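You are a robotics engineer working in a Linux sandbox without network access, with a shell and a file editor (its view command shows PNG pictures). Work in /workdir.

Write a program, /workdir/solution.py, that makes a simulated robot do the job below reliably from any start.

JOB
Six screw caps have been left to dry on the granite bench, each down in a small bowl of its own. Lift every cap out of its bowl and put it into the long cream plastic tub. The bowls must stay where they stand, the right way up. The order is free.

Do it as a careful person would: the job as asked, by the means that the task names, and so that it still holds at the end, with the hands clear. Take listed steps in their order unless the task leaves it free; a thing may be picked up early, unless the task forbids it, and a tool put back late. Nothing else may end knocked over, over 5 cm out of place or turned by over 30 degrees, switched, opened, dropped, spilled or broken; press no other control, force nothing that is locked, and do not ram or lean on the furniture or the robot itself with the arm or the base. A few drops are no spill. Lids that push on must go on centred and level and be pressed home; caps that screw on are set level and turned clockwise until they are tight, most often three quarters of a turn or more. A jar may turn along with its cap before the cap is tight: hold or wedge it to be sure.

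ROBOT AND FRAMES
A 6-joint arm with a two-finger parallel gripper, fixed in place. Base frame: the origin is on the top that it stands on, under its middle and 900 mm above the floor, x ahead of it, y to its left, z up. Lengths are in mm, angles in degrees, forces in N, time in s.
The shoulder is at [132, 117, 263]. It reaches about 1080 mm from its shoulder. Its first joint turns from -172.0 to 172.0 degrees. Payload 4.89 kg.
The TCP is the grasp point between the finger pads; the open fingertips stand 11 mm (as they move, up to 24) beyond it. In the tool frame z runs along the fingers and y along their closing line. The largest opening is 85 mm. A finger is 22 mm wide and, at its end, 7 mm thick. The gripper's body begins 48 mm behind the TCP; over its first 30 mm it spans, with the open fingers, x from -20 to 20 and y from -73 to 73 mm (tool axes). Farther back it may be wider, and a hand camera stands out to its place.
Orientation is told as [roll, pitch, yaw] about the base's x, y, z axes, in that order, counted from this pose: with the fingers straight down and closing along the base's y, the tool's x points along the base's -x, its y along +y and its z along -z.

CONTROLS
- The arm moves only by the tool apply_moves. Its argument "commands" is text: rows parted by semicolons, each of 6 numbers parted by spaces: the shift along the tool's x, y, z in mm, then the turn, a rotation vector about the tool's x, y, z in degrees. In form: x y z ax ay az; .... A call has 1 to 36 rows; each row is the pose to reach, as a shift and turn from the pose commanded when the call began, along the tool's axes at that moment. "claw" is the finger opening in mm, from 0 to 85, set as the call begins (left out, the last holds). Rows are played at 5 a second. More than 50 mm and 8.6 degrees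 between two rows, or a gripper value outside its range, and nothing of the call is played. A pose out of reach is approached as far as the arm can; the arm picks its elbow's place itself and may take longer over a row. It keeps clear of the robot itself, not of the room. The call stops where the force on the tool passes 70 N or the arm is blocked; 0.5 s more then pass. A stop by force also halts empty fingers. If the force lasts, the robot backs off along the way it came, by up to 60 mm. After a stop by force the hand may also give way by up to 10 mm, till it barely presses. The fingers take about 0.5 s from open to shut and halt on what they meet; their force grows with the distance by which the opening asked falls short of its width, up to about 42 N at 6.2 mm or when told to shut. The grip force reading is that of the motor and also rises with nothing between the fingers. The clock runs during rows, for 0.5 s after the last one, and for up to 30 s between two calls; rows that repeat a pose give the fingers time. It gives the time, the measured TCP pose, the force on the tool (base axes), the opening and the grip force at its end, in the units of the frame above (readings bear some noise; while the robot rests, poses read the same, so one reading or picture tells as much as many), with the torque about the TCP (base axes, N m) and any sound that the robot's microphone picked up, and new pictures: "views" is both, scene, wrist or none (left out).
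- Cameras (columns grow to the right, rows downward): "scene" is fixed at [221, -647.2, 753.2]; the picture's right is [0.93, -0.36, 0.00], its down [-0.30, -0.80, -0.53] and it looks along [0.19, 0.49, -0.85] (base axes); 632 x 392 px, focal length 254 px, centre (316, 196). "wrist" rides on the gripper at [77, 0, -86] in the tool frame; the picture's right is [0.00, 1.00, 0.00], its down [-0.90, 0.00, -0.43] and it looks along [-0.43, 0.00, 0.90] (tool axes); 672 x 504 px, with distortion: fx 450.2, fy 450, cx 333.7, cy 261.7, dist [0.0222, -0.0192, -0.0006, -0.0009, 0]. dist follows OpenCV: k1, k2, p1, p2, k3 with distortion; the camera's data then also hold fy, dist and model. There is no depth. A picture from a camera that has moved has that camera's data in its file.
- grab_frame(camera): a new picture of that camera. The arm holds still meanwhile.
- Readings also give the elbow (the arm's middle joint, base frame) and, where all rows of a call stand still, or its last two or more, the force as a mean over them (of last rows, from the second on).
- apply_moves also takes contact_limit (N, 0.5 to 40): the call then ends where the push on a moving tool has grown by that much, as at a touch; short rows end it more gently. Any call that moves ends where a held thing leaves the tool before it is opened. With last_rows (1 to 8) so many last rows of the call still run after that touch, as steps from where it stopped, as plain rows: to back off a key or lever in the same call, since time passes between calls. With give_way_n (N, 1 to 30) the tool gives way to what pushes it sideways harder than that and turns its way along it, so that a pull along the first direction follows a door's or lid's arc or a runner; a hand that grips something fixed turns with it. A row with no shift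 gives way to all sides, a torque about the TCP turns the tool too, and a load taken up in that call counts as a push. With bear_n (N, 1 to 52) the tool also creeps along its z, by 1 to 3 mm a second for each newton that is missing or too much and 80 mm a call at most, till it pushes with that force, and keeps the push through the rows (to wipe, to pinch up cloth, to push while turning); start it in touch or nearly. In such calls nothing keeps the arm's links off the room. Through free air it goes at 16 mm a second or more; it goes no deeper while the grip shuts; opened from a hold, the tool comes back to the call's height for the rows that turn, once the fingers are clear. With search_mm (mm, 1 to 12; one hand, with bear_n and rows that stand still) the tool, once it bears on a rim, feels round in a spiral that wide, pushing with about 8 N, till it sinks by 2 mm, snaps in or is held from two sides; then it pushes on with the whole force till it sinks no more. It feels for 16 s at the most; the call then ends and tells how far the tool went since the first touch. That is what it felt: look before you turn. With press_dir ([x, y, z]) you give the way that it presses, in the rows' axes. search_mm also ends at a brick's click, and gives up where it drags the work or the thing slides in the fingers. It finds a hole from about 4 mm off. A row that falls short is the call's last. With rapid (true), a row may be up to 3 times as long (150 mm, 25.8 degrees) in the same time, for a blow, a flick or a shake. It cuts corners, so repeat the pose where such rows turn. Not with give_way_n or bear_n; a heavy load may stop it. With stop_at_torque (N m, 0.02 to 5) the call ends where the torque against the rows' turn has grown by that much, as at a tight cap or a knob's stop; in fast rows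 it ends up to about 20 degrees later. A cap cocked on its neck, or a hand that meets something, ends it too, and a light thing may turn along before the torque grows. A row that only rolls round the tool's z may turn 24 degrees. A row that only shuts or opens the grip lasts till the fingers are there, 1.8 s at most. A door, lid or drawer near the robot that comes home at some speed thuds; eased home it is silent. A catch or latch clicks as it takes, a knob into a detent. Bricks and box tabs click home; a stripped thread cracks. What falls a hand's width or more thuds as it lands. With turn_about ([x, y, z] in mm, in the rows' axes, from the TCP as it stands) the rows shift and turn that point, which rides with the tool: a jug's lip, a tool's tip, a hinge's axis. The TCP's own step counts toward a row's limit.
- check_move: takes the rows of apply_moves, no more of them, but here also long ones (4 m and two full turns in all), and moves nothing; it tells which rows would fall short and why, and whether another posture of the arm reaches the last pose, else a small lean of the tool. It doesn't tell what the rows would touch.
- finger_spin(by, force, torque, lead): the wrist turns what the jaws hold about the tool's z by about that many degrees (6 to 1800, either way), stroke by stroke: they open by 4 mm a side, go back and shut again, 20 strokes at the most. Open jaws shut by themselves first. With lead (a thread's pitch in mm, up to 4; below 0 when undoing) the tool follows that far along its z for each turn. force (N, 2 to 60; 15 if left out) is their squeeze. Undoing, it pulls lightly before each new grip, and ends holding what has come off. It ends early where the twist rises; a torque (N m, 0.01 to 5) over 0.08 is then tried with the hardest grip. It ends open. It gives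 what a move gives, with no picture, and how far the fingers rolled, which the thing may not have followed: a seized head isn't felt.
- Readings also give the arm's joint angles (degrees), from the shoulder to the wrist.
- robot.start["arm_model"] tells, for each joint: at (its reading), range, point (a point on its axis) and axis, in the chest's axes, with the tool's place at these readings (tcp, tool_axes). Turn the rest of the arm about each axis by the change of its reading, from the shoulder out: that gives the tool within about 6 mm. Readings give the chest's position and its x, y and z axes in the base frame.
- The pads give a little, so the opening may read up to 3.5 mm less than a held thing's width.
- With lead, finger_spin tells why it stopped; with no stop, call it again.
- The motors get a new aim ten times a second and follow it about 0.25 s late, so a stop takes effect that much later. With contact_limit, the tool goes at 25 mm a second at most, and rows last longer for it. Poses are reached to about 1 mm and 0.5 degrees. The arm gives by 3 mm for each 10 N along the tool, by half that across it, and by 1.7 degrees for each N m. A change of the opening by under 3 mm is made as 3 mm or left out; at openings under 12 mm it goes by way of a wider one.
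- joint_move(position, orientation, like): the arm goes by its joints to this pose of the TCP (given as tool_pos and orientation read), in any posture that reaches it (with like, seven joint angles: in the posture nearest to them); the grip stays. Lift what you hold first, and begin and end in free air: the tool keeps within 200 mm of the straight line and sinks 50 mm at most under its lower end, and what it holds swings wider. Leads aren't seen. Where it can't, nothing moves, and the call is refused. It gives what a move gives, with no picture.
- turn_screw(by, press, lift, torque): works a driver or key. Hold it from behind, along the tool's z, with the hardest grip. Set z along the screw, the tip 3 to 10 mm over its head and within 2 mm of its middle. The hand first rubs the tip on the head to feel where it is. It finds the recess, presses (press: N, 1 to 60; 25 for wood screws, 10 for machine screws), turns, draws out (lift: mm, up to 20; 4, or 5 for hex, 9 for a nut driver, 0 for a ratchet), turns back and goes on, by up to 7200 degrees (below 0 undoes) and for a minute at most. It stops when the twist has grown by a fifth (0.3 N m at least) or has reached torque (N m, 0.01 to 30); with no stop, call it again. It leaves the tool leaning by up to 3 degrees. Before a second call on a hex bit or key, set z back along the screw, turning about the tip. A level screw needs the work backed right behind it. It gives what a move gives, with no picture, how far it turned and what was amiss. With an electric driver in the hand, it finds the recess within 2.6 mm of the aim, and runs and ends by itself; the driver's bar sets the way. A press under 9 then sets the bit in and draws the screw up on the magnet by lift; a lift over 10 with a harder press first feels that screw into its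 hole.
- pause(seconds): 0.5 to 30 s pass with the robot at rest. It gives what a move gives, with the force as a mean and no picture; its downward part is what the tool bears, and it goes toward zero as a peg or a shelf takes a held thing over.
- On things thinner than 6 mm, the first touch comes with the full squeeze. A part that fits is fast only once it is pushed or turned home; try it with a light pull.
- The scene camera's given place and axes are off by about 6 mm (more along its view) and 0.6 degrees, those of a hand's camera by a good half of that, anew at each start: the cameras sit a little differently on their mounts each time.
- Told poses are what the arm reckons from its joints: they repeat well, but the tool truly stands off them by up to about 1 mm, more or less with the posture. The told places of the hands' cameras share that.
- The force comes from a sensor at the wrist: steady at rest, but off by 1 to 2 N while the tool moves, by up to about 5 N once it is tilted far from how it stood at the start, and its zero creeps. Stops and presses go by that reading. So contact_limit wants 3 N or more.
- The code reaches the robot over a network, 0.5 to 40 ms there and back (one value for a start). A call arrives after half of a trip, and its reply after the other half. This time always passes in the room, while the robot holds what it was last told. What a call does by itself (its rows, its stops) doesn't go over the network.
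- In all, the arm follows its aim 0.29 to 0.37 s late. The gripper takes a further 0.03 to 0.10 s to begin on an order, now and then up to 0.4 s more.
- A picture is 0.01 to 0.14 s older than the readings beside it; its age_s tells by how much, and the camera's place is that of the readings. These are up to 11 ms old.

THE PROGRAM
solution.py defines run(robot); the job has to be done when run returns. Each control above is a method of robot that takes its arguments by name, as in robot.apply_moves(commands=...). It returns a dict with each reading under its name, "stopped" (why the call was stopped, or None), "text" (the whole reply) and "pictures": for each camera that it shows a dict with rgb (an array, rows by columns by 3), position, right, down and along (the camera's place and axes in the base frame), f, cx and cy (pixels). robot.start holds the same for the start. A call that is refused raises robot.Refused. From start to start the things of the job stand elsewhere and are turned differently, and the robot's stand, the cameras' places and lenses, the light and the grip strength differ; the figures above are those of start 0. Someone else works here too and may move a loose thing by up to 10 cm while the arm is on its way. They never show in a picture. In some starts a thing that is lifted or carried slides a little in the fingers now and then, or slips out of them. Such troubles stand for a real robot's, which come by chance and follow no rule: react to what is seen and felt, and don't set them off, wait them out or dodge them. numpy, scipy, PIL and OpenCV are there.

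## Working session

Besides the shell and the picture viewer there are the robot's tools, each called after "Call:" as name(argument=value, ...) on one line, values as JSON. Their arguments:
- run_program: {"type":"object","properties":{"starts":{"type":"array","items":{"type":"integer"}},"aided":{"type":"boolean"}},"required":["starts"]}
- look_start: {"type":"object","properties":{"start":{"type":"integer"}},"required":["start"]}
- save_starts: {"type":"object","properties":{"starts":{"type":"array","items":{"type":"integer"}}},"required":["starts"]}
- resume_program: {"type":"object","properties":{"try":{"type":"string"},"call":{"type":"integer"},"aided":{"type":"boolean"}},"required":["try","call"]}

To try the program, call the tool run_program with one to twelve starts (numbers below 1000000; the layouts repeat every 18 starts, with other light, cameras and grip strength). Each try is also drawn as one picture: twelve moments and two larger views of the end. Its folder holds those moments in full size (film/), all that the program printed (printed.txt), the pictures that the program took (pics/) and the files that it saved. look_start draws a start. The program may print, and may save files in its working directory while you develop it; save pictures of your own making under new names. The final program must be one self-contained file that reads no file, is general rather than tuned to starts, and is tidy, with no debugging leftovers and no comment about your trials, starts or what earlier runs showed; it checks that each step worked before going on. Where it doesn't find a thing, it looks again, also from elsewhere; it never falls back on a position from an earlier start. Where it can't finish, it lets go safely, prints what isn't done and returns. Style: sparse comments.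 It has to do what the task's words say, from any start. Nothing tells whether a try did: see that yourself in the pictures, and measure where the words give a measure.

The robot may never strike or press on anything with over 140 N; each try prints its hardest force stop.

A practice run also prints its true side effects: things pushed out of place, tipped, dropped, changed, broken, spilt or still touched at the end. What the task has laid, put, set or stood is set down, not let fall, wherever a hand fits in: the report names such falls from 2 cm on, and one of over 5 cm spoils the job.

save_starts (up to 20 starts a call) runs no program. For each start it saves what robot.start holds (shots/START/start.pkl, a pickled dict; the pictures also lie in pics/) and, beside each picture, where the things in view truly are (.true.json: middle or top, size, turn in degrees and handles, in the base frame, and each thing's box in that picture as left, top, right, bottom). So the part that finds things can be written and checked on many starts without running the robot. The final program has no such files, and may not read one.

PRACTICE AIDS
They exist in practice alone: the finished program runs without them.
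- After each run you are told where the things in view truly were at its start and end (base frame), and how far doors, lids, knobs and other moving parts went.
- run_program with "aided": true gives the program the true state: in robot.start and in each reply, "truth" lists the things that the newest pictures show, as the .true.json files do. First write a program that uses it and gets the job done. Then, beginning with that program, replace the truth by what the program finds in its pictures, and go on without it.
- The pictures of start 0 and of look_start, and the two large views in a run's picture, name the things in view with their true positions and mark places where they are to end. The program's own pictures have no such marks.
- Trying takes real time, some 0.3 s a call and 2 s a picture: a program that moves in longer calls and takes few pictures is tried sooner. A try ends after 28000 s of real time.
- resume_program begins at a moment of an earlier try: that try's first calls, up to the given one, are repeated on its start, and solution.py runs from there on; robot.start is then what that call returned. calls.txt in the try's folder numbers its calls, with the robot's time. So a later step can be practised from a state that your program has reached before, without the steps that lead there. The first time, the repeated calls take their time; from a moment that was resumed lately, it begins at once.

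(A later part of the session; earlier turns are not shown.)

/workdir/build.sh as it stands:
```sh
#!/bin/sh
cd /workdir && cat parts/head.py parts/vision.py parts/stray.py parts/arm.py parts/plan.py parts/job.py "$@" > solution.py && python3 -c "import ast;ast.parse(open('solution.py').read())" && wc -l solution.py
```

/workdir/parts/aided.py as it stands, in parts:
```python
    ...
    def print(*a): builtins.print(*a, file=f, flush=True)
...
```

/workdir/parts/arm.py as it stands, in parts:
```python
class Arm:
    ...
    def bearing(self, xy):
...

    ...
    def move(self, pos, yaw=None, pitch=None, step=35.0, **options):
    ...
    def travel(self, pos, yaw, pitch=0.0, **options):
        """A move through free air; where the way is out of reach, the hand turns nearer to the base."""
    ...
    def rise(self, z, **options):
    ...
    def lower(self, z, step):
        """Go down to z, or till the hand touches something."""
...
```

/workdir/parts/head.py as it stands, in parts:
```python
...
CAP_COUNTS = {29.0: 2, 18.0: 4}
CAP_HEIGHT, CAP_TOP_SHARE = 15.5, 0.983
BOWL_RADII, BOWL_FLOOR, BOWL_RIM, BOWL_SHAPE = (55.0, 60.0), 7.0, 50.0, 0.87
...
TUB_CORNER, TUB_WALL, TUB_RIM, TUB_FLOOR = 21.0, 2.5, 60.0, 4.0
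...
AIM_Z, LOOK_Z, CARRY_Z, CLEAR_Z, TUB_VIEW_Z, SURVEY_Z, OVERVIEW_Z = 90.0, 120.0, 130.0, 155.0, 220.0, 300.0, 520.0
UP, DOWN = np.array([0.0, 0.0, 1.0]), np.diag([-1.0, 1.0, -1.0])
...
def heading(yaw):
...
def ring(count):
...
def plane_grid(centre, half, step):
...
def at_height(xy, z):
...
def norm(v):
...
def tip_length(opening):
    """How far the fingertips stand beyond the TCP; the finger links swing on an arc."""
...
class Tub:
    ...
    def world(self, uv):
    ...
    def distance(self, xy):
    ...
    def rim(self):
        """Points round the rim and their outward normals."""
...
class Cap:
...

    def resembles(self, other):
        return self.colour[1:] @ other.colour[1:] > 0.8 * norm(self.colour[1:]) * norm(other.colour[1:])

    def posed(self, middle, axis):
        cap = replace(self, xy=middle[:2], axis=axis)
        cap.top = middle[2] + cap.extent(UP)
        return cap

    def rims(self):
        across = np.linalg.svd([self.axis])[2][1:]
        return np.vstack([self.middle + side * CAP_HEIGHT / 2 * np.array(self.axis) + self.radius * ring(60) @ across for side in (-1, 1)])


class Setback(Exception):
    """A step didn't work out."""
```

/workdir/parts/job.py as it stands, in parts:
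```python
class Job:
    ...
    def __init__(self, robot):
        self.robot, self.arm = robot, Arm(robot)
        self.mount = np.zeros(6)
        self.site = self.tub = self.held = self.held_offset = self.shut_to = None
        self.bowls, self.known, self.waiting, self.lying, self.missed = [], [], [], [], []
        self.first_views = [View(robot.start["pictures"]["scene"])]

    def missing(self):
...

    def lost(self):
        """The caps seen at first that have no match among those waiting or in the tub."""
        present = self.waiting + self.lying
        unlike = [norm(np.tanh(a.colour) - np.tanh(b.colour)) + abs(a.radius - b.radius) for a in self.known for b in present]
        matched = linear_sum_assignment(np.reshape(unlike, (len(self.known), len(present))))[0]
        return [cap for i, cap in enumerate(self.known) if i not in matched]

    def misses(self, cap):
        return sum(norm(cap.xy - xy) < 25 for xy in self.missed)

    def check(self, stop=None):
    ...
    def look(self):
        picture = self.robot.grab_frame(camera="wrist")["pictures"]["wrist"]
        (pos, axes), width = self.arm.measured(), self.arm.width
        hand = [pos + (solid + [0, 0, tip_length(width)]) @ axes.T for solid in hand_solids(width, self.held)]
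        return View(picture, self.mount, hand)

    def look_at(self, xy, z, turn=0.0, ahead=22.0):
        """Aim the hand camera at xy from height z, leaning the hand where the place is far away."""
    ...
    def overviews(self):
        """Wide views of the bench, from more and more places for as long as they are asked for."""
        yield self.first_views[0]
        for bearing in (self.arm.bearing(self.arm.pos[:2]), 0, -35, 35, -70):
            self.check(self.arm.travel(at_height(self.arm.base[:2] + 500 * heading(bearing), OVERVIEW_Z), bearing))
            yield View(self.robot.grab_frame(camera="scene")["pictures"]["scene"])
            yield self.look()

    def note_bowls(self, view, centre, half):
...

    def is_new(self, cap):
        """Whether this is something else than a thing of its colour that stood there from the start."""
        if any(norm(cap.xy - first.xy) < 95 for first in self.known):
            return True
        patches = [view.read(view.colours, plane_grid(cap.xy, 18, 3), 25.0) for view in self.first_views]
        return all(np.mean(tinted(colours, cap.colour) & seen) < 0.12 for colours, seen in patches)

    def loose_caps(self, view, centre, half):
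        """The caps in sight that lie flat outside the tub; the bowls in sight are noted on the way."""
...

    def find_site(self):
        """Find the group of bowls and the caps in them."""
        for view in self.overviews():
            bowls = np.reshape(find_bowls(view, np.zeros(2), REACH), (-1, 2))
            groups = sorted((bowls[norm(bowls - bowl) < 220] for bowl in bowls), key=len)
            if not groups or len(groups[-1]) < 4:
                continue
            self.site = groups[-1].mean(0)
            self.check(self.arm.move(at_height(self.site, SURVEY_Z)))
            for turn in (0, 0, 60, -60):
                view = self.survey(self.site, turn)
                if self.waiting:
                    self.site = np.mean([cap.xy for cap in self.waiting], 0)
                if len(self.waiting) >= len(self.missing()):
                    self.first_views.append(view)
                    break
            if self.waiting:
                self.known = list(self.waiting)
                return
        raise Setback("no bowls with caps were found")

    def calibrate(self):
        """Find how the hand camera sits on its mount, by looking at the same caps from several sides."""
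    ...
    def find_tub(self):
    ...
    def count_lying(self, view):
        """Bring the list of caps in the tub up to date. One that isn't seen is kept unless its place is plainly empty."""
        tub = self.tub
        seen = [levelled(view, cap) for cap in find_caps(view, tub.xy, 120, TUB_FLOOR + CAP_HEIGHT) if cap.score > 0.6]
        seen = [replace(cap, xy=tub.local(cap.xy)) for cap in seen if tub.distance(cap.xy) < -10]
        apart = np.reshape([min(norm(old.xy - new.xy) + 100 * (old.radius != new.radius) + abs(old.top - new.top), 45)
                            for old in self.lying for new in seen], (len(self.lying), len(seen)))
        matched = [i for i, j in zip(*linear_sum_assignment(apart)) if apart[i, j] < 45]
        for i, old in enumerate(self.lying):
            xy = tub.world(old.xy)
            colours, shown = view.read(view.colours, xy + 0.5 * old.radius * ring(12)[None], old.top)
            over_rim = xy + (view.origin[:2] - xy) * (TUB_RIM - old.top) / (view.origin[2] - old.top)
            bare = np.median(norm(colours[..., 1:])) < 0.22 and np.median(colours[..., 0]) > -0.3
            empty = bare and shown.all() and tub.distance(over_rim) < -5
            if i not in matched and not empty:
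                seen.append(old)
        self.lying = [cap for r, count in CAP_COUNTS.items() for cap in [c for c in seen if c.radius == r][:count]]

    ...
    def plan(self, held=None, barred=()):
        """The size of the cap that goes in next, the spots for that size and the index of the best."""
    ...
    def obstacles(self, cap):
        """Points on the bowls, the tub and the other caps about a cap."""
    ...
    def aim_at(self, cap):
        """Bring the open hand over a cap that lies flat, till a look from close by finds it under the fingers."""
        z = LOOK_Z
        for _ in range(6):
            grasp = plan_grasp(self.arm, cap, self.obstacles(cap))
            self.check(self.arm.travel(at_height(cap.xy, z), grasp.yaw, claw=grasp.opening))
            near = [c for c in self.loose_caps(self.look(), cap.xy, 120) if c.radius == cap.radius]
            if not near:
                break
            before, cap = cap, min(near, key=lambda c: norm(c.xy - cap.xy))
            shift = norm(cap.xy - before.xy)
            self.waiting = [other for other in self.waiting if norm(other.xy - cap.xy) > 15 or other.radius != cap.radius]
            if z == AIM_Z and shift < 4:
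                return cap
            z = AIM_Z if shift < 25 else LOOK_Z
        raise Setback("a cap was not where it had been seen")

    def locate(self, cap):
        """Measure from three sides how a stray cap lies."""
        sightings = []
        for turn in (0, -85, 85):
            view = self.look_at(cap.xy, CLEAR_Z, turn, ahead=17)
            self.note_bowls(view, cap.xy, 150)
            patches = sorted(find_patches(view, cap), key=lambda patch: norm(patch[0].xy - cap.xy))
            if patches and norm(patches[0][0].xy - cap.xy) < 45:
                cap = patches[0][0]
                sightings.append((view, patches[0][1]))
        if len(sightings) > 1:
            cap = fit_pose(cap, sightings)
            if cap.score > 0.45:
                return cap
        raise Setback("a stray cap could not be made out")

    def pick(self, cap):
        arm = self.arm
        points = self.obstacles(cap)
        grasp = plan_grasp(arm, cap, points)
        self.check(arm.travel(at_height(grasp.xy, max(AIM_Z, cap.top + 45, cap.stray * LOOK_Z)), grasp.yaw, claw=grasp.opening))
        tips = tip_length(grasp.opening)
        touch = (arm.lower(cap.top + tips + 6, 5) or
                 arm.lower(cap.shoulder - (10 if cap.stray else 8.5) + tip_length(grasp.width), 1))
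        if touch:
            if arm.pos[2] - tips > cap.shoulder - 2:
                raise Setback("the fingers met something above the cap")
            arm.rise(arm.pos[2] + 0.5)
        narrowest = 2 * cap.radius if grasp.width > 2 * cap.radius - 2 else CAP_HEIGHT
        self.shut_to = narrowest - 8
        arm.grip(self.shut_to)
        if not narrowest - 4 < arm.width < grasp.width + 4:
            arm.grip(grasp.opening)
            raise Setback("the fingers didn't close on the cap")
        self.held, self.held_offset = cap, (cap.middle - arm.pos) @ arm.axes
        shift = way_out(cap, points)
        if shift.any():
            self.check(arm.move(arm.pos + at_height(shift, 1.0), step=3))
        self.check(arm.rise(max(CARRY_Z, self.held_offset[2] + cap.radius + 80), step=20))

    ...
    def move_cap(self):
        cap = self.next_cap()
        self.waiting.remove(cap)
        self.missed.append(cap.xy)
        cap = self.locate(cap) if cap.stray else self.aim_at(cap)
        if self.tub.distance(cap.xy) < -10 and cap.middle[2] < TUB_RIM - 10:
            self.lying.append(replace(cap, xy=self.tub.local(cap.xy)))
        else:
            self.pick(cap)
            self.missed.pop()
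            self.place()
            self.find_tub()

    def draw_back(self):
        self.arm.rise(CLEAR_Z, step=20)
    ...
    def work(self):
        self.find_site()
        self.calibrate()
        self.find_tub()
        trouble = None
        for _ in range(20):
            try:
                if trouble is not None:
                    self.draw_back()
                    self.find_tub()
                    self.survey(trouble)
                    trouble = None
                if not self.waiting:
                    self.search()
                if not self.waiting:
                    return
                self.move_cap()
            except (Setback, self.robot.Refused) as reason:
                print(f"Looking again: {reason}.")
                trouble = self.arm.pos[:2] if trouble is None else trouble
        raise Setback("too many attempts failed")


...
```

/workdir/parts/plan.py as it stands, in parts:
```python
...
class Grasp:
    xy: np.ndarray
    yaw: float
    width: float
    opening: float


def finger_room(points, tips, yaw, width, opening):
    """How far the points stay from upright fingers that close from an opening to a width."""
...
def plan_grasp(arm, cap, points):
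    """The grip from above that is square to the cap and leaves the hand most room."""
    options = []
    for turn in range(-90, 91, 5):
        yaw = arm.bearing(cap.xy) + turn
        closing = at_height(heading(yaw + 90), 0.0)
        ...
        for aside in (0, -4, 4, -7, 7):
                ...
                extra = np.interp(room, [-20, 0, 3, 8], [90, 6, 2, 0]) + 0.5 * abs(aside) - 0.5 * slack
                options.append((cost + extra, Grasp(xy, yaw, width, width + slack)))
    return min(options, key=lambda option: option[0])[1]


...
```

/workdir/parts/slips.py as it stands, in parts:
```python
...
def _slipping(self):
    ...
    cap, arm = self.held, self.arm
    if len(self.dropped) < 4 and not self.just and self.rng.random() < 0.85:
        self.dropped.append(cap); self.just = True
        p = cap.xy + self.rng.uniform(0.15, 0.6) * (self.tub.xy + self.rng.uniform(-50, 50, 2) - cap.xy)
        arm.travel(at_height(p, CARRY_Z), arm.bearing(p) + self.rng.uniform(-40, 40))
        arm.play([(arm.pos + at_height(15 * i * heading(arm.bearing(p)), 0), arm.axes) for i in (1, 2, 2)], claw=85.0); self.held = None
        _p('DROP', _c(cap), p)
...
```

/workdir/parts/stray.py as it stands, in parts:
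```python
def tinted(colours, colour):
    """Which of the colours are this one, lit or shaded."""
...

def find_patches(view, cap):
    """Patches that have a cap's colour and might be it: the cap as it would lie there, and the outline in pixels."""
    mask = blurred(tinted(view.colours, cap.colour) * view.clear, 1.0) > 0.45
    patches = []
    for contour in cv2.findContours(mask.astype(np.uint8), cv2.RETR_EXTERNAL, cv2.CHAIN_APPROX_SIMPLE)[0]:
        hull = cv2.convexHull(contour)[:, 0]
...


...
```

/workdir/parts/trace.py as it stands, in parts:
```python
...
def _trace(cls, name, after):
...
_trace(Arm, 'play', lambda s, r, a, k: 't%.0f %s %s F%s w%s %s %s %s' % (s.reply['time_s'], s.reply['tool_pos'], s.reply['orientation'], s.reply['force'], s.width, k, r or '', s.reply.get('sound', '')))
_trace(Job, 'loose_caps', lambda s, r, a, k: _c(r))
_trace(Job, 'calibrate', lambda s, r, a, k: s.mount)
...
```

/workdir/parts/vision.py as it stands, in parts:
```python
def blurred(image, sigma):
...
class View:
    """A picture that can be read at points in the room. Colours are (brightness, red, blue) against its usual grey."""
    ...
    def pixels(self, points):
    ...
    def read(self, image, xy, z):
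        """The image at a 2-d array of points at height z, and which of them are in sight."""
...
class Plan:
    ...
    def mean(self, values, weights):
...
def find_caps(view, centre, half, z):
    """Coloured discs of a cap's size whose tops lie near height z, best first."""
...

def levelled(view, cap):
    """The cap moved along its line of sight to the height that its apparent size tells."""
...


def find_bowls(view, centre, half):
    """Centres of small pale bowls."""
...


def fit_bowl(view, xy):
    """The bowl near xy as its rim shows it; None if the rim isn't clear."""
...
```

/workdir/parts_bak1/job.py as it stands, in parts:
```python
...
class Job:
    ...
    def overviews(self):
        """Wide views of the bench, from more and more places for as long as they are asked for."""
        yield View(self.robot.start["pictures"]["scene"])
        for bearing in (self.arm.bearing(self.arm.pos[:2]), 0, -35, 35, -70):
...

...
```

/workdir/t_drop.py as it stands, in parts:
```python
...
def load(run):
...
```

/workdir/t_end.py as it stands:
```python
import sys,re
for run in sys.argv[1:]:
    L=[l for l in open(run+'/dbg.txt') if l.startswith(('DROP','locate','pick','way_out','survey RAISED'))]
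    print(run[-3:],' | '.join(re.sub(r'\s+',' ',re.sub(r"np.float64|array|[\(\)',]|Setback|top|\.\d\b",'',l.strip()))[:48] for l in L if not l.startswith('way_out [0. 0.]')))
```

View /workdir/v/x.png

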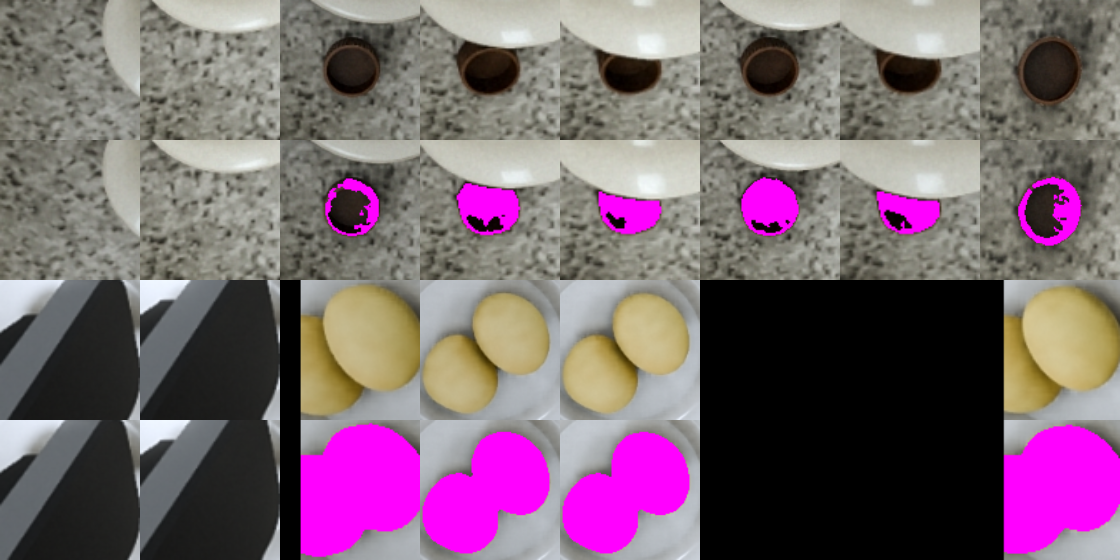

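```bash
cd /workdir && cat > t_y.py <<'E'
exec(open('t_x.py').read().split("if __name__")[0]+open('t_drop.py').read().split("if __name__")[0].split('\n',1)[1])
run='runs/014_start313'
p=json.load(open(run+'/pics/000_scene.json')); p={k:(np.array(v,float) if isinstance(v,list) else v) for k,v in p.items()}; p['rgb']=cv2.imread(run+'/pics/000_scene.png')[:,:,::-1].copy()
v=View(p); cs,seen=v.read(v.colours,plane_grid(np.array([522,-485.]),18,3),25.); print('scene tinted share',np.mean(tinted(cs,np.array([-0.38,0.38,-0.41]))&seen))
D=[];F=[]
for run in sorted(glob.glob('runs/01[12]_*')):
    d=load(run); tub=Tub(*d['tub']); hull=cv2.convexHull(np.float32(list(d['homes'])+list(tub.rim()[0])))
    o=lambda xy:-cv2.pointPolygonTest(hull,tuple(map(float,xy)),True)
    D+=[o(l['known'][l['name']]['centre'][:2]) for l in d['log']]
    K=d['log'][-1]['known']; print(run[-3:],sorted({(int(o(t['centre'][:2])),t['name'][:10]) for n,t in K.items() if not isinstance(n,str) and t['name']!='food tub' and 10<o(t['centre'][:2])<260})[:6])
    for v in [d['first']]+[l['views'][0] for l in d['log']]:
        for b in find_bowls(v,d['homes'].mean(0),400):
            if np.min(norm(d['homes']-b))>20: F.append((run[-3:],int(o(b)),bool(fit_bowl(v,b))))
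print(np.sort(D)[-12:].round()); print(F)
E
python3 t_y.py; python3 t_end.py runs/014_start3{01,06,11,17}
```

```text
scene tinted share 0.0
301 [(82, 'coffee bea'), (94, 'boiled pot'), (108, 'chickpea c'), (117, 'saucer'), (120, 'meal bowl'), (134, 'boiled pot')]
302 [(60, 'coffee bea'), (76, 'chickpea c'), (80, 'boiled pot'), (103, 'saucer'), (118, 'meal bowl'), (120, 'boiled pot')]
303 [(86, 'meal bowl'), (91, 'coffee bea'), (97, 'chickpea c'), (102, 'boiled pot'), (125, 'saucer'), (139, 'bowl')]
304 [(134, 'boiled pot'), (148, 'bowl'), (158, 'saucer'), (172, 'coffee bea'), (176, 'boiled pot'), (206, 'chickpea c')]
306 [(131, 'coffee bea'), (134, 'meal bowl'), (144, 'bowl'), (147, 'saucer'), (148, 'chickpea c'), (165, 'boiled pot')]
307 [(97, 'boiled pot'), (99, 'coffee bea'), (119, 'saucer'), (128, 'chickpea c'), (137, 'bowl'), (182, 'meal bowl')]
309 [(134, 'boiled pot'), (148, 'bowl'), (154, 'coffee bea'), (158, 'saucer'), (177, 'boiled pot'), (178, 'chickpea c')]
311 [(88, 'coffee bea'), (99, 'boiled pot'), (99, 'chickpea c'), (122, 'saucer'), (136, 'bowl'), (143, 'meal bowl')]
313 [(95, 'coffee bea'), (103, 'boiled pot'), (126, 'saucer'), (134, 'chickpea c'), (138, 'bowl'), (210, 'glass')]
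[-18. -14. -12. -11.  -9.  -7.  -5.  -4.   1.   4.   6.  12.]
[('301', 83, False), ('301', 100, False), ('301', 96, False), ('301', 103, False), ('302', 90, False), ('302', 86, False), ('302', 81, False), ('302', 81, False), ('302', 86, False), ('302', 89, False), ('302', 86, False), ('303', 95, False), ('303', 102, True), ('303', 106, False), ('303', 107, False), ('303', 104, False), ('303', 100, False), ('304', 121, False), ('304', 137, False), ('304', 134, False), ('304', 131, False), ('304', 114, False), ('304', 135, False), ('304', 113, False), ('306', 113, False), ('306', 127, False), ('306', 127, False), ('307', 84, False), ('307', 104, False), ('307', 92, False), ('307', 104, False), ('307', 104, False), ('307', 96, False), ('307', 104, False), ('307', 97, True), ('309', 124, False), ('309', 137, False), ('309', 138, True), ('309', 138, False), ('311', 93, False), ('311', 102, False), ('311', 93, False), ('311', 106, False), ('311', 96, False), ('311', 103, False), ('311', 93, False), ('313', 97, False), ('313', 107, False), ('313', 98, False), ('313', 106, False), ('313', 98, False), ('313', 105, False), ('313', 102, False)]
301 pick r18 [ 403 -529] 22 s0.95 35 [ 0. -0 23. ] | DROP r18 [ 403 -529] 22 s0.95 [ 447 -578] | locate r18 [ 463 -594] 15 s1.00 [ 463 -594 8. ]  | pick r18 [ 463 -594] 15 s1.00 34 [ 0. -0 21] | pick r29 [ 399 -334] 22 s0.96 57 [ 0 -0 19] | DROP r29 [ 399 -334] 22 s0.96 [ 507 -504. ] | way_out [-3. 3.] | pick r29 [ 508 -575] 17 s0.96 57 [-0 -0. 19. ] | pick r18 [ 498 -434] 22 s0.93 35 [ 0 -0 22] | DROP r18 [ 498 -434] 22 s0.93 [ 520 -509] | locate r18 [ 520 -509] 17 s0.76 [ 520 -509 8] ti | way_out [ 0. -3.] | pick r18 [ 520 -509] 17 s0.76 35 [ 0 0 21] | pick r18 [ 304 -430] 22 s0.94 35 [-0. 0 22] | pick r18 [ 205 -331] 22 s0.94 35 [-0 -0 22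] | DROP r18 [ 205 -331] 22 s0.94 [ 380 -535] | pick r18 [ 394 -530] 22 s0.95 35 [-0 -0. 22] | pick r29 [ 300 -236] 22 s0.97 57 [ 0 -0 19]
306 pick r18 [ 463 -400] 22 s0.92 35 [ 0 0. 22] | DROP r18 [ 463 -400] 22 s0.92 [ 559 -537] | pick r18 [ 558 -537] 16 s0.94 35 [ 0 -0. 23. ] | pick r18 [ 368. -495] 22 s0.95 35 [ 0 -0. 22] | DROP r18 [ 368. -495] 22 s0.95 [ 454 -555] | pick r18 [ 454 -556] 17 s0.93 35 [-0 0. 22] | pick r29 [ 364 -300] 22 s0.97 57 [ 0 -0 19] | DROP r29 [ 364 -300] 22 s0.97 [ 499. -475] | locate r29 [ 533 -530] 15 s0.99 [ 533 -530 7] ti | pick r29 [ 533 -530] 15 s0.99 56 [ 0 0 17] | pick r18 [ 268 -396] 22 s0.96 35 [ 0 0 22] | DROP r18 [ 268 -396] 22 s0.96 [ 336 -442] | pick r18 [ 345 -416] 16 s0.88 35 [ 4 0 22] | pick r29 [ 265 -201] 22 s0.96 57 [ 0 0. 19] | pick r18 [ 169 -297] 22 s0.95 35 [ 0. 0 22]
311 pick r29 [ 362 -300. ] 22 s0.97 57 [ 0 -0 19] | DROP r29 [ 362 -300. ] 22 s0.97 [ 512 -513] | pick r29 [ 511 -515] 15 s0.92 57 [ 0 0 18] | pick r18 [ 366 -495] 22 s0.97 35 [-0 0 22] | pick r18 [ 462 -399] 22 s0.90 35 [-0 -0 23. ] | DROP r18 [ 462 -399] 22 s0.90 [ 500 -510] | pick r18 [ 500 -510] 15 s0.93 35 [ 0 0 22] | pick r18 [ 267 -396. ] 22 s0.97 35 [-0 0 22] | DROP r18 [ 267 -396. ] 22 s0.97 [ 404. -495] | pick r18 [ 374 -486] 22 s0.98 35 [ 0. 0 22] | pick r29 [ 264 -201] 22 s0.97 57 [ 0 -0 19] | DROP r29 [ 264 -201] 22 s0.97 [ 408 -426] | locate r29 [ 408 -427] 69 s1.00 [ 408 -427 60] t | pick r29 [ 408 -427] 69 s1.00 57 [-0 -0 17] | pick r18 [ 168 -296] 22 s0.97 35 [ 0 -0. 22]
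317 pick r29 [ 399. -337] 22 s0.97 57 [ 0 -0. 19] | DROP r29 [ 399. -337] 22 s0.97 [ 546 -500] | pick r29 [ 516 -540] 15 s0.95 57 [ 0 0 19] | pick r18 [ 497 -436] 22 s0.94 35 [ 0. -0. 22] | pick r18 [ 402 -532. ] 22 s0.95 35 [ 0 0 22] | DROP r18 [ 402 -532. ] 22 s0.95 [ 440 -548] | locate r18 [ 392 -529] 29 s0.97 [ 392 -529 20] t | pick r18 [ 392 -529] 29 s0.97 34 [ 0. 0 21] | pick r18 [ 303 -433] 22 s0.96 35 [ 0 -0 23. ] | DROP r18 [ 303 -433] 22 s0.96 [ 391 -482] | locate r18 [ 405 -540] 29 s1.00 [ 405 -540 21] t | pick r18 [ 405 -540] 29 s1.00 34 [ 0 0 21] | pick r29 [ 300. -238] 22 s0.97 57 [ 0 -0 19] | DROP r29 [ 300. -238] 22 s0.97 [ 378 -353] | locate r29 [ 398 -337] 27 s0.83 [ 398 -337 17] t | pick r29 [ 398 -337] 27 s0.83 56 [ 0 0 17] | pick r18 [ 204 -333] 22 s0.95 35 [ 0 0. 22]
```

```bash
cd /workdir && python3 - <<'E'
def edit(path):
    global s; s=open(path).read()
def save(path): open(path,'w').write(s)
def sub(a,b,new):
    global s
    i=s.index(a); j=s.index(b,i); s=s[:i]+new+s[j:]
def rep(a,b):
    global s
    assert a in s, a
    s=s.replace(a,b)

edit('parts/head.py')
sub('    def resembles','    def posed','''    def unlikeness(self, other):
        """How much two caps differ in hue and, less so, in the strength of their colour."""
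        mine, theirs = norm(self.colour[1:]) + 0.01, norm(other.colour[1:]) + 0.01
        return norm(self.colour[1:] / mine - other.colour[1:] / theirs) + 0.2 * abs(np.log(mine / theirs))

''')
save('parts/head.py')

edit('parts/vision.py')
sub('def levelled','def find_bowls','''def levelled(view, cap, floor):
    """The cap moved along its line of sight to the height that its apparent size tells, but not below the floor."""
    ray = at_height(cap.xy, cap.top) - view.origin
    share = min(CAP_TOP_SHARE * cap.radius / cap.seen_radius, (floor + CAP_HEIGHT - view.origin[2]) / ray[2])
    place = view.origin + share * ray
    return cap if abs(place[2] - cap.top) < 4 else replace(cap, xy=place[:2], top=place[2])


''')
save('parts/vision.py')

edit('parts/stray.py')
sub('def find_patches','    patches = []','''def find_patches(view, cap, others):
    """Patches that have a cap's colour and are none of the others: the cap as it would lie there, and the outline in pixels."""
    mask = np.uint8(blurred(tinted(view.colours, cap.colour) * view.clear, 1.0) > 0.45)
    for other in others:
        if cap.unlikeness(other) < 0.9:
            cv2.fillConvexPoly(mask, cv2.convexHull(view.pixels(other.rims(3.0)).astype(np.int32)), 0)
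''')
rep("cv2.findContours(mask.astype(np.uint8),","cv2.findContours(mask,")
save('parts/stray.py')
edit('parts/head.py')
sub('    def rims','class Setback','''    def rims(self, margin=0.0):
        circle = self.middle + (self.radius + margin) * ring(60) @ np.linalg.svd([self.axis])[2][1:]
        return np.vstack([circle + side * (CAP_HEIGHT / 2 + margin) * np.array(self.axis) for side in (-1, 1)])


''')
save('parts/head.py')

edit('parts/plan.py')
rep("    opening: float\n","    opening: float\n    room: float\n"); rep("width + slack)))","width + slack, room)))")
save('parts/plan.py')

edit('parts/job.py')
rep("self.bowls, self.known, self.waiting, self.lying, self.missed = [], [], [], [], []\n        self.first_views = [View(robot.start[\"pictures\"][\"scene\"])]","self.bowls, self.known, self.waiting, self.lying, self.missed, self.first_views = [], [], [], [], [], []")
rep("yield self.first_views[0]",'yield View(self.robot.start["pictures"]["scene"])')
sub('    def lost(','    def misses','''    def present(self):
        return self.waiting + [replace(cap, xy=self.tub.world(cap.xy), axis=UP) for cap in self.lying]

    def lost(self):
        """The caps seen at first that have no match among those waiting or in the tub."""
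        present = self.present()
        costs = [a.unlikeness(b) + abs(a.radius - b.radius) for a in self.known for b in present]
        matched = linear_sum_assignment(np.reshape(costs, (len(self.known), len(present))))[0]
        return [cap for i, cap in enumerate(self.known) if i not in matched]

    def outside(self, xy):
        """How far a place lies outside the ground that the bowls and the tub span."""
        hull = cv2.convexHull(np.float32([cap.xy for cap in self.known] + list(self.tub.rim()[0])))
        return max(-cv2.pointPolygonTest(hull, tuple(map(float, xy)), True), 0.0)

''')
rep("        return View(picture, self.mount, hand)\n","""        view = View(picture, self.mount, hand)
        if len(self.known) == len(self.waiting) == len(self.missing()) == 6 and not self.missed:
            self.first_views.append(view)
        return view
""")
sub('    def is_new','    def find_site','''    def may_have_strayed(self, cap):
        """Whether a thing lies about the work and is not one of that colour that stood there from the start."""
        if not self.tub or cap.radius not in self.missing() or self.outside(cap.xy) > 110:
            return False
        before = [view.read(view.colours, plane_grid(cap.xy, 12, 3), 25.0) for view in self.first_views]
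        return (any(norm(cap.xy - first.xy) < 105 for first in self.known) or
                all(np.mean(tinted(colours, cap.colour) & seen) < 0.25 for colours, seen in before))

    def flat_caps(self, view, centre, half):
        """The caps in sight that lie flat outside the tub, best first; the bowls in sight are noted on the way."""
        self.note_bowls(view, centre, half + 30)
        caps = []
        for cap in find_caps(view, centre, half, BOWL_FLOOR + CAP_HEIGHT):
            in_bowl = any(norm(cap.xy - bowl.xy) < 25 for bowl in self.bowls)
            at_home = any(norm(cap.xy - first.xy) < 25 for first in self.known) if self.known else in_bowl
            cap = levelled(view, cap, BOWL_FLOOR * (in_bowl or at_home))
            if at_home and cap.score > 0.7 or cap.score > 0.8 and self.may_have_strayed(cap) and self.tub.distance(cap.xy) > 0:
                caps.append(cap)
        return caps

    def survey(self, xy, turn=0.0):
        """Look down on xy and note the waiting caps: flat ones by their shape, lost ones also by their colour."""
        view = self.look_at(xy, SURVEY_Z, turn)
        self.waiting = [cap for cap in self.waiting if not cap.stray]
        for cap in self.flat_caps(view, xy, 350):
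            same = [old for old in self.waiting if norm(old.xy - cap.xy) < 25]
            if same and same[0].radius == cap.radius and same[0].unlikeness(cap) < 0.3:
                same[0].xy, same[0].top = cap.xy, cap.top
            elif not same and self.misses(cap) in (0, 2):
                self.waiting.append(cap)
        for cap in self.lost() if self.tub else []:
            patches = [patch for patch, _ in find_patches(view, cap, self.present())
                       if self.misses(patch) < 4 and self.may_have_strayed(patch)]
            patches.sort(key=lambda patch: norm(patch.xy - xy) + 3 * self.outside(patch.xy) + 100 * self.misses(patch))
            self.waiting += patches[:1]

''')
rep('''                view = self.survey(self.site, turn)
''','''                self.survey(self.site, turn)
                self.waiting = at_most_six(sorted(self.waiting, key=lambda cap: -cap.score))
''')
rep('''                if len(self.waiting) >= len(self.missing()):
                    self.first_views.append(view)
''','''                if len(self.waiting) == 6:
''')
rep("self.lying = [cap for r, count in CAP_COUNTS.items() for cap in [c for c in seen if c.radius == r][:count]]","self.lying = at_most_six(seen)")
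s='''

def at_most_six(caps):
    return [cap for radius, count in CAP_COUNTS.items() for cap in [c for c in caps if c.radius == radius][:count]]
'''+s
rep("levelled(view, cap) for cap in find_caps(view, tub.xy","levelled(view, cap, TUB_FLOOR) for cap in find_caps(view, tub.xy")
rep("self.loose_caps(self.look(), cap.xy, 120) if c.radius == cap.radius]","self.flat_caps(self.look(), cap.xy, 120) if c.radius == cap.radius and c.score > 0.8]")
rep("sorted(find_patches(view, cap), key","sorted(find_patches(view, cap, self.present()), key")
rep("        self.calibrate()\n","        self.calibrate()\n        self.survey(self.site)\n")
rep('''    def pick(self, cap):''','''    def drag_clear(self, cap):
        """Draw a cap that lies too far under the bowls' rims to a freer place with the shut fingers; gives the shift."""
        arm, points = self.arm, self.obstacles(cap)
        places = plane_grid(cap.xy, 33, 3).reshape(-1, 2)
        free = np.min([norm(places - bowl.xy) - bowl.radius for bowl in self.bowls] + [self.tub.distance(places)], 0)
        worth = free.clip(max=cap.radius + 20) - 0.2 * norm(places - cap.xy) - [max(self.outside(xy), 40) for xy in places]
        shift = places[worth.argmax()] - cap.xy
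        if cap.top > CAP_HEIGHT + 9 or norm(shift) < 7 or plan_grasp(arm, cap, points).room > 0:
            return np.zeros(2)
        start, low = cap.xy + (cap.radius - 17) * shift / norm(shift), CAP_HEIGHT / 2
        yaw = max(arm.bearing(start) + np.arange(-90, 91, 10),
                  key=lambda yaw: sum(finger_room(points, at_height(start + k * shift, low), yaw, 0, 0) for k in (0, 0, 1)))
        self.check(arm.travel(at_height(start, LOOK_Z), yaw, claw=0.0))
        touch = arm.lower(cap.top + tip_length(0) + 6, 5) or arm.lower(low + tip_length(0), 1)
        if arm.pos[2] - tip_length(0) > cap.top + 3:
            raise Setback("the fingers met something above the cap")
        arm.move(arm.pos + at_height(shift, 0.0), step=3, **({"bear_n": 5} if touch else {}))
        self.check(arm.rise(CLEAR_Z, step=20))
        return shift

    def pick(self, cap):''')
rep('''        else:
            self.pick(cap)
            self.missed.pop()
            self.place()
            self.find_tub()
''','''            return
        shift = self.drag_clear(cap)
        self.pick(self.locate(replace(cap, xy=cap.xy + shift / 2)) if shift.any() else cap)
        self.missed.pop()
        self.place()
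        self.find_tub()
''')
save('parts/job.py')
edit('parts/trace.py')
rep("'loose_caps'","'flat_caps'")
s+="_trace(Job, 'drag_clear', lambda s, r, a, k: r)\n"
save('parts/trace.py')
edit('parts/slips.py')
rep("        arm.travel(at_height(p, CARRY_Z)","""        if cap.radius > 20 or self.rng.random() < 0.3:
            homes = np.array([c.xy for c in self.known]); far = homes[np.argsort(norm(homes - self.tub.xy))[:4]]
            p = far.mean(0) + self.rng.uniform(8, 28) * heading(self.rng.uniform(0, 360))
        arm.travel(at_height(p, CARRY_Z)""")
rep("len(self.dropped) < 4 and not self.just and self.rng.random() < 0.85","not self.just and (cap.radius > 20 or self.rng.random() < 0.4)")
rep("15 * i *","5 * i *")
save('parts/slips.py')
E
cat > t_end.py <<'E'
import sys,re
for run in sys.argv[1:]:
    out=[]
    for l in open(run+'/dbg.txt'):
        if l.startswith('grasp'): room=l.split()[-1]
        if l.startswith(('DROP','locate','pick','way_out','drag')) and '[0. 0.]' not in l:
            if l.startswith('pick') and 'RAISED' not in l: out.append('pick R'+room); continue
            if l.startswith('DROP'): out.append('\n  DROP '+l.split()[1]); continue
            if l.startswith('locate') and 'RAISED' not in l: l='loc '+l.split("'")[1].split()[-1]+l.split("'")[2]+l.split("'")[3]
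            out.append(re.sub(r'\s+',' ',re.sub(r"np.float64|array|[\(\)',]|Setback|top|\.\d?\b(?!\d)",'',l.strip()))[:44])
    print(run[-3:],' | '.join(out))
E
./build.sh parts/trace.py parts/slips.py
```

```text
1115 solution.py
```

Call:
run_program(starts=[313], aided=true)

```text
start 313: the program ran to its end; ended at 506 s after 231 calls; force stops 0; side effects: none; picture: runs/015_start313/film.png
truly, at the start (base frame, mm): strawberry jam jar lid middle [265.0, -201.0, 15.0], turned -45.0 degrees; food tub middle [563.0, -615.0, 30.0], turned 17.0 degrees; peanut butter jar lid middle [364.0, -300.0, 15.0], turned -45.0 degrees; sweetener bottle cap middle [170.0, -297.0, 15.0], turned -45.0 degrees; honey bottle cap middle [269.0, -396.0, 15.0], turned -45.0 degrees; soy sauce bottle cap middle [368.0, -495.0, 15.0], turned -45.0 degrees; fabric softener bottle cap middle [463.0, -399.0, 15.0], turned -45.0 degrees; bowl middle [368.0, -495.0, 26.0], turned -45.0 degrees; bowl middle [269.0, -396.0, 24.0], turned -45.0 degrees; bowl middle [463.0, -399.0, 26.0], turned -45.0 degrees; bowl middle [364.0, -300.0, 26.0], turned -45.0 degrees; boiled potato middle [267.0, -586.0, 25.0], turned -42.0 degrees; boiled potato middle [247.0, -625.0, 24.0], turned -47.0 degrees; saucer middle [255.0, -608.0, 11.0], turned -45.0 degrees; bowl middle [127.0, -467.0, 27.0], turned -45.0 degrees; bowl middle [170.0, -297.0, 24.0], turned -45.0 degrees
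truly, at the end (base frame, mm): strawberry jam jar lid middle [572.0, -605.0, 21.0], turned -25.0 degrees; food tub middle [563.0, -615.0, 30.0], turned 17.0 degrees; peanut butter jar lid middle [546.0, -643.0, 12.0], turned -19.0 degrees; sweetener bottle cap middle [632.0, -594.0, 12.0], turned -174.0 degrees; honey bottle cap middle [494.0, -632.0, 22.0], turned -74.0 degrees; soy sauce bottle cap middle [519.0, -597.0, 12.0], turned 132.0 degrees; fabric softener bottle cap middle [608.0, -638.0, 12.0], turned -72.0 degrees; bowl middle [364.0, -300.0, 26.0], turned -45.0 degrees; bowl middle [267.0, -395.0, 24.0], turned -45.0 degrees; bowl middle [265.0, -201.0, 26.0], turned -45.0 degrees; bowl middle [170.0, -297.0, 24.0], turned -45.0 degrees; bowl middle [463.0, -399.0, 26.0], turned -45.0 degrees; bowl middle [368.0, -495.0, 26.0], turned -45.0 degrees; bowl middle [127.0, -467.0, 27.0], turned -45.0 degrees; boiled potato middle [267.0, -586.0, 25.0], turned -42.0 degrees; glass middle [-35.0, -346.0, 55.0], turned -45.0 degrees
Looking again: dropped.
Looking again: dropped.
Looking again: dropped.
Looking again: dropped.
Looking again: dropped.
Looking again: dropped.
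All six caps are in the tub.
```

Call:
run_program(starts=[316,305,308,310,312,315], aided=true)

```text
start 316: the program ran to its end; ended at 487 s after 212 calls; force stops 0; side effects: none; picture: runs/016_start316/film.png
truly, at the start (base frame, mm): strawberry jam jar lid middle [301.0, -237.0, 15.0], turned -45.0 degrees; food tub middle [677.0, -723.0, 30.0], turned 128.0 degrees; peanut butter jar lid middle [400.0, -336.0, 15.0], turned -45.0 degrees; sweetener bottle cap middle [205.0, -332.0, 15.0], turned -45.0 degrees; honey bottle cap middle [304.0, -431.0, 15.0], turned -45.0 degrees; soy sauce bottle cap middle [403.0, -530.0, 15.0], turned -45.0 degrees; fabric softener bottle cap middle [499.0, -435.0, 15.0], turned -45.0 degrees
truly, at the end (base frame, mm): strawberry jam jar lid middle [678.0, -691.0, 27.0], turned 163.0 degrees; food tub middle [677.0, -723.0, 30.0], turned 128.0 degrees; peanut butter jar lid middle [680.0, -690.0, 12.0], turned 100.0 degrees; sweetener bottle cap middle [628.0, -670.0, 12.0], turned -177.0 degrees; honey bottle cap middle [682.0, -745.0, 12.0], turned 113.0 degrees; soy sauce bottle cap middle [701.0, -784.0, 12.0], turned 111.0 degrees; fabric softener bottle cap middle [629.0, -714.0, 12.0], turned -175.0 degrees; bowl middle [400.0, -336.0, 26.0], turned -45.0 degrees; bowl middle [301.0, -237.0, 26.0], turned -45.0 degrees; bowl middle [304.0, -431.0, 24.0], turned -45.0 degrees; bowl middle [205.0, -332.0, 24.0], turned -45.0 degrees; bowl middle [499.0, -435.0, 26.0], turned -45.0 degrees; bowl middle [403.0, -530.0, 26.0], turned -45.0 degrees; bowl middle [163.0, -502.0, 27.0], turned -45.0 degrees; glass middle [0.0, -382.0, 55.0], turned -45.0 degrees; saucer middle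 [290.0, -643.0, 11.0], turned -45.0 degrees
truly, parts that move: kitchen scale tare button slides from 0 (shut) to 2 (open) mm: -0 at the start, -0 to -0 on the way, -0 at the end
Looking again: dropped.
Looking again: dropped.
Looking again: dropped.
Looking again: dropped.
All six caps are in the tub.

start 305: the program ran to its end; ended at 462 s after 191 calls; force stops 0; side effects: none; picture: runs/016_start305/film.png
truly, at the start (base frame, mm): strawberry jam jar lid middle [265.0, -202.0, 15.0], turned -45.0 degrees; food tub middle [581.0, -658.0, 30.0], turned -74.0 degrees; peanut butter jar lid middle [364.0, -301.0, 15.0], turned -45.0 degrees; sweetener bottle cap middle [170.0, -297.0, 15.0], turned -45.0 degrees; honey bottle cap middle [269.0, -396.0, 15.0], turned -45.0 degrees; soy sauce bottle cap middle [368.0, -495.0, 15.0], turned -45.0 degrees; fabric softener bottle cap middle [463.0, -400.0, 15.0], turned -45.0 degrees; bowl middle [265.0, -202.0, 26.0], turned -45.0 degrees; bowl middle [364.0, -301.0, 26.0], turned -45.0 degrees; bowl middle [463.0, -400.0, 26.0], turned -45.0 degrees
truly, at the end (base frame, mm): strawberry jam jar lid middle [554.0, -636.0, 12.0], turned -25.0 degrees; food tub middle [581.0, -658.0, 30.0], turned -74.0 degrees; peanut butter jar lid middle [607.0, -672.0, 12.0], turned 143.0 degrees; honey bottle cap middle [565.0, -588.0, 12.0], turned -53.0 degrees; soy sauce bottle cap middle [602.0, -615.0, 12.0], turned 29.0 degrees; bowl middle [364.0, -301.0, 26.0], turned -45.0 degrees; bowl middle [269.0, -396.0, 24.0], turned -45.0 degrees; bowl middle [265.0, -202.0, 26.0], turned -45.0 degrees; bowl middle [170.0, -297.0, 24.0], turned -45.0 degrees; bowl middle [463.0, -400.0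, 26.0], turned -45.0 degrees; bowl middle [368.0, -495.0, 26.0], turned -45.0 degrees; bowl middle [127.0, -467.0, 27.0], turned -45.0 degrees; boiled potato middle [266.0, -586.0, 25.0], turned -42.0 degrees; glass middle [-35.0, -346.0, 55.0], turned -45.0 degrees; oiling dauber middle [0.0, -438.0, 33.0], turned -45.0 degrees; saucer middle [255.0, -608.0, 11.0], turned -45.0 degrees
truly, parts that move: kitchen scale tare button slides from 0 (shut) to 2 (open) mm: -0 at the start, -0 to -0 on the way, -0 at the end
Looking again: dropped.
Looking again: dropped.
Looking again: dropped.
All six caps are in the tub.

start 308: the program ran to its end; ended at 451 s after 203 calls; force stops 0; side effects: none; picture: runs/016_start308/film.png
truly, at the start (base frame, mm): strawberry jam jar lid middle [380.0, 45.0, 15.0], turned 0.0 degrees; food tub middle [1007.0, -26.0, 30.0], turned -67.0 degrees; peanut butter jar lid middle [520.0, 45.0, 15.0], turned 0.0 degrees; sweetener bottle cap middle [380.0, -90.0, 15.0], turned 0.0 degrees; honey bottle cap middle [520.0, -90.0, 15.0], turned 0.0 degrees; soy sauce bottle cap middle [660.0, -90.0, 15.0], turned 0.0 degrees; fabric softener bottle cap middle [660.0, 45.0, 15.0], turned 0.0 degrees; bowl middle [520.0, 45.0, 26.0], turned 0.0 degrees; bowl middle [380.0, 45.0, 26.0], turned 0.0 degrees; bowl middle [660.0, 45.0, 26.0], turned 0.0 degrees
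truly, at the end (base frame, mm): strawberry jam jar lid middle [1017.0, 0.0, 27.0], turned 31.0 degrees; food tub middle [1007.0, -26.0, 30.0], turned -67.0 degrees; honey bottle cap middle [980.0, 37.0, 12.0], turned -54.0 degrees; soy sauce bottle cap middle [1035.0, -61.0, 12.0], turned -162.0 degrees; bowl middle [520.0, 45.0, 26.0], turned 0.0 degrees; bowl middle [520.0, -90.0, 24.0], turned 0.0 degrees; bowl middle [380.0, 45.0, 26.0], turned 0.0 degrees; bowl middle [380.0, -90.0, 24.0], turned 0.0 degrees; bowl middle [660.0, -90.0, 26.0], turned 0.0 degrees; bowl middle [660.0, 45.0, 26.0], turned 0.0 degrees; bowl middle [470.0, -240.0, 27.0], turned 0.0 degrees; boiled potato middle [653.0, -226.0, 25.0], turned 3.0 degrees; glass middle [270.0, -270.0, 55.0], turned 0.0 degrees; oiling dauber middle [360.0, -310.0, 33.0], turned 0.0 degrees; saucer middle [660.0, -250.0, 11.0], turned 0.0 degrees; boiled potato middle [667.0, -268.0, 24.0], turned -2.0 degrees
Looking again: dropped.
Looking again: dropped.
Looking again: dropped.
Looking again: dropped.
All six caps are in the tub.

start 310: the program ran to its end; ended at 525 s after 230 calls; force stops 0; side effects: none; picture: runs/016_start310/film.png
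truly, at the start (base frame, mm): strawberry jam jar lid middle [265.0, -201.0, 15.0], turned -45.0 degrees; food tub middle [526.0, -602.0, 30.0], turned 58.0 degrees; peanut butter jar lid middle [364.0, -300.0, 15.0], turned -45.0 degrees; sweetener bottle cap middle [170.0, -297.0, 15.0], turned -45.0 degrees; honey bottle cap middle [269.0, -396.0, 15.0], turned -45.0 degrees; soy sauce bottle cap middle [368.0, -495.0, 15.0], turned -45.0 degrees; fabric softener bottle cap middle [463.0, -399.0, 15.0], turned -45.0 degrees; bowl middle [269.0, -396.0, 24.0], turned -45.0 degrees; bowl middle [364.0, -300.0, 26.0], turned -45.0 degrees; bowl middle [170.0, -297.0, 24.0], turned -45.0 degrees; bowl middle [265.0, -201.0, 26.0], turned -45.0 degrees; bowl middle [368.0, -495.0, 26.0], turned -45.0 degrees; bowl middle [463.0, -399.0, 26.0], turned -45.0 degrees; bowl middle [127.0, -467.0, 27.0], turned -45.0 degrees; boiled potato middle [267.0, -586.0, 25.0], turned -42.0 degrees; saucer middle [255.0, -608.0, 11.0], turned -45.0 degrees
truly, at the end (base frame, mm): strawberry jam jar lid middle [521.0, -571.0, 12.0], turned -49.0 degrees; food tub middle [526.0, -602.0, 30.0], turned 58.0 degrees; peanut butter jar lid middle [528.0, -635.0, 12.0], turned 168.0 degrees; sweetener bottle cap middle [565.0, -540.0, 12.0], turned -32.0 degrees; honey bottle cap middle [485.0, -661.0, 12.0], turned -105.0 degrees; soy sauce bottle cap middle [478.0, -617.0, 12.0], turned 128.0 degrees; fabric softener bottle cap middle [571.0, -588.0, 12.0], turned -32.0 degrees; bowl middle [364.0, -300.0, 26.0], turned -45.0 degrees; bowl middle [269.0, -396.0, 24.0], turned -45.0 degrees; bowl middle [265.0, -201.0, 26.0], turned -45.0 degrees; bowl middle [170.0, -297.0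, 24.0], turned -45.0 degrees; bowl middle [463.0, -399.0, 26.0], turned -45.0 degrees; bowl middle [368.0, -495.0, 26.0], turned -45.0 degrees; bowl middle [127.0, -467.0, 27.0], turned -45.0 degrees; boiled potato middle [267.0, -586.0, 25.0], turned -42.0 degrees; glass middle [-35.0, -346.0, 55.0], turned -45.0 degrees
Looking again: dropped.
Looking again: dropped.
Looking again: dropped.
Looking again: dropped.
All six caps are in the tub.

start 312: the program ran to its end; ended at 706 s after 316 calls; force stops 0; side effects: bowl was pushed out of place; bowl was to be left alone; picture: runs/016_start312/film.png
truly, at the start (base frame, mm): strawberry jam jar lid middle [265.0, -201.0, 15.0], turned -45.0 degrees; food tub middle [712.0, -665.0, 30.0], turned -147.0 degrees; peanut butter jar lid middle [364.0, -300.0, 15.0], turned -45.0 degrees; sweetener bottle cap middle [170.0, -297.0, 15.0], turned -45.0 degrees; honey bottle cap middle [269.0, -396.0, 15.0], turned -45.0 degrees; soy sauce bottle cap middle [368.0, -495.0, 15.0], turned -45.0 degrees; fabric softener bottle cap middle [463.0, -399.0, 15.0], turned -45.0 degrees; bowl middle [364.0, -300.0, 26.0], turned -45.0 degrees; bowl middle [265.0, -201.0, 26.0], turned -45.0 degrees; bowl middle [463.0, -399.0, 26.0], turned -45.0 degrees; bowl middle [269.0, -396.0, 24.0], turned -45.0 degrees; bowl middle [170.0, -297.0, 24.0], turned -45.0 degrees; bowl middle [368.0, -495.0, 26.0], turned -45.0 degrees
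truly, at the end (base frame, mm): strawberry jam jar lid middle [678.0, -663.0, 27.0], turned -48.0 degrees; food tub middle [713.0, -665.0, 30.0], turned -147.0 degrees; peanut butter jar lid middle [676.0, -662.0, 12.0], turned -28.0 degrees; sweetener bottle cap middle [770.0, -638.0, 12.0], turned -97.0 degrees; honey bottle cap middle [726.0, -618.0, 12.0], turned -32.0 degrees; soy sauce bottle cap middle [368.0, -301.0, 35.0], turned -99.0 degrees; fabric softener bottle cap middle [734.0, -677.0, 12.0], turned -42.0 degrees; bowl middle [463.0, -399.0, 26.0], turned -45.0 degrees
truly, parts that move: kitchen scale tare button slides from 0 (shut) to 2 (open) mm: -0 at the start, -0 to -0 on the way, -0 at the end; can crusher ram slides from 0 (shut) to 105 (open) mm: -0 at the start, -0 to -0 on the way, -0 at the end
Looking again: dropped.
Looking again: the arm stopped: fell short.
Looking again: a cap was not where it had been seen.
Looking again: the fingers met something above the cap.
Looking again: the fingers met something above the cap.
Looking again: dropped.
Looking again: a cap was not where it had been seen.
Looking again: a stray cap could not be made out.
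Looking again: a stray cap could not be made out.
Looking again: a stray cap could not be made out.
Looking again: a stray cap could not be made out.
Looking again: a stray cap could not be made out.
Looking again: a stray cap could not be made out.
Looking again: a stray cap could not be made out.
Looking again: a stray cap could not be made out.
Giving up: too many attempts failed.
Not done: 1 of the six caps are not in the tub.

start 315: the program ran to its end; ended at 692 s after 291 calls; force stops 0; side effects: none; picture: runs/016_start315/film.png
truly, at the start (base frame, mm): strawberry jam jar lid middle [265.0, -201.0, 15.0], turned -45.0 degrees; food tub middle [548.0, -587.0, 30.0], turned 137.0 degrees; peanut butter jar lid middle [364.0, -300.0, 15.0], turned -45.0 degrees; sweetener bottle cap middle [170.0, -297.0, 15.0], turned -45.0 degrees; honey bottle cap middle [269.0, -396.0, 15.0], turned -45.0 degrees; soy sauce bottle cap middle [368.0, -495.0, 15.0], turned -45.0 degrees; fabric softener bottle cap middle [463.0, -399.0, 15.0], turned -45.0 degrees; bowl middle [364.0, -300.0, 26.0], turned -45.0 degrees; bowl middle [463.0, -399.0, 26.0], turned -45.0 degrees; bowl middle [265.0, -201.0, 26.0], turned -45.0 degrees; bowl middle [269.0, -396.0, 24.0], turned -45.0 degrees; bowl middle [368.0, -495.0, 26.0], turned -45.0 degrees; bowl middle [170.0, -297.0, 24.0], turned -45.0 degrees
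truly, at the end (base frame, mm): strawberry jam jar lid middle [517.0, -584.0, 12.0], turned -43.0 degrees; food tub middle [548.0, -587.0, 30.0], turned 137.0 degrees; peanut butter jar lid middle [577.0, -588.0, 12.0], turned 25.0 degrees; sweetener bottle cap middle [599.0, -636.0, 12.0], turned 22.0 degrees; honey bottle cap middle [552.0, -635.0, 12.0], turned -116.0 degrees; soy sauce bottle cap middle [495.0, -537.0, 12.0], turned -30.0 degrees; fabric softener bottle cap middle [545.0, -538.0, 12.0], turned -134.0 degrees; bowl middle [364.0, -300.0, 26.0], turned -45.0 degrees; bowl middle [267.0, -394.0, 24.0], turned -46.0 degrees; bowl middle [265.0, -201.0, 26.0], turned -45.0 degrees; bowl middle [170.0, -297.0, 24.0], turned -45.0 degrees; bowl middle [463.0, -399.0, 26.0], turned -45.0 degrees; bowl middle [367.0, -496.0, 26.0], turned -43.0 degrees; bowl middle [127.0, -467.0, 27.0], turned -45.0 degrees; saucer middle [255.0, -608.0, 11.0], turned -45.0 degrees; boiled potato middle [247.0, -625.0, 24.0], turned -47.0 degrees
Looking again: dropped.
Looking again: the fingers met something above the cap.
Looking again: the fingers met something above the cap.
Looking again: dropped.
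Looking again: dropped.
Looking again: the fingers met something above the cap.
Looking again: the fingers didn't close on the cap.
Looking again: the fingers didn't close on the cap.
All six caps are in the tub.
```

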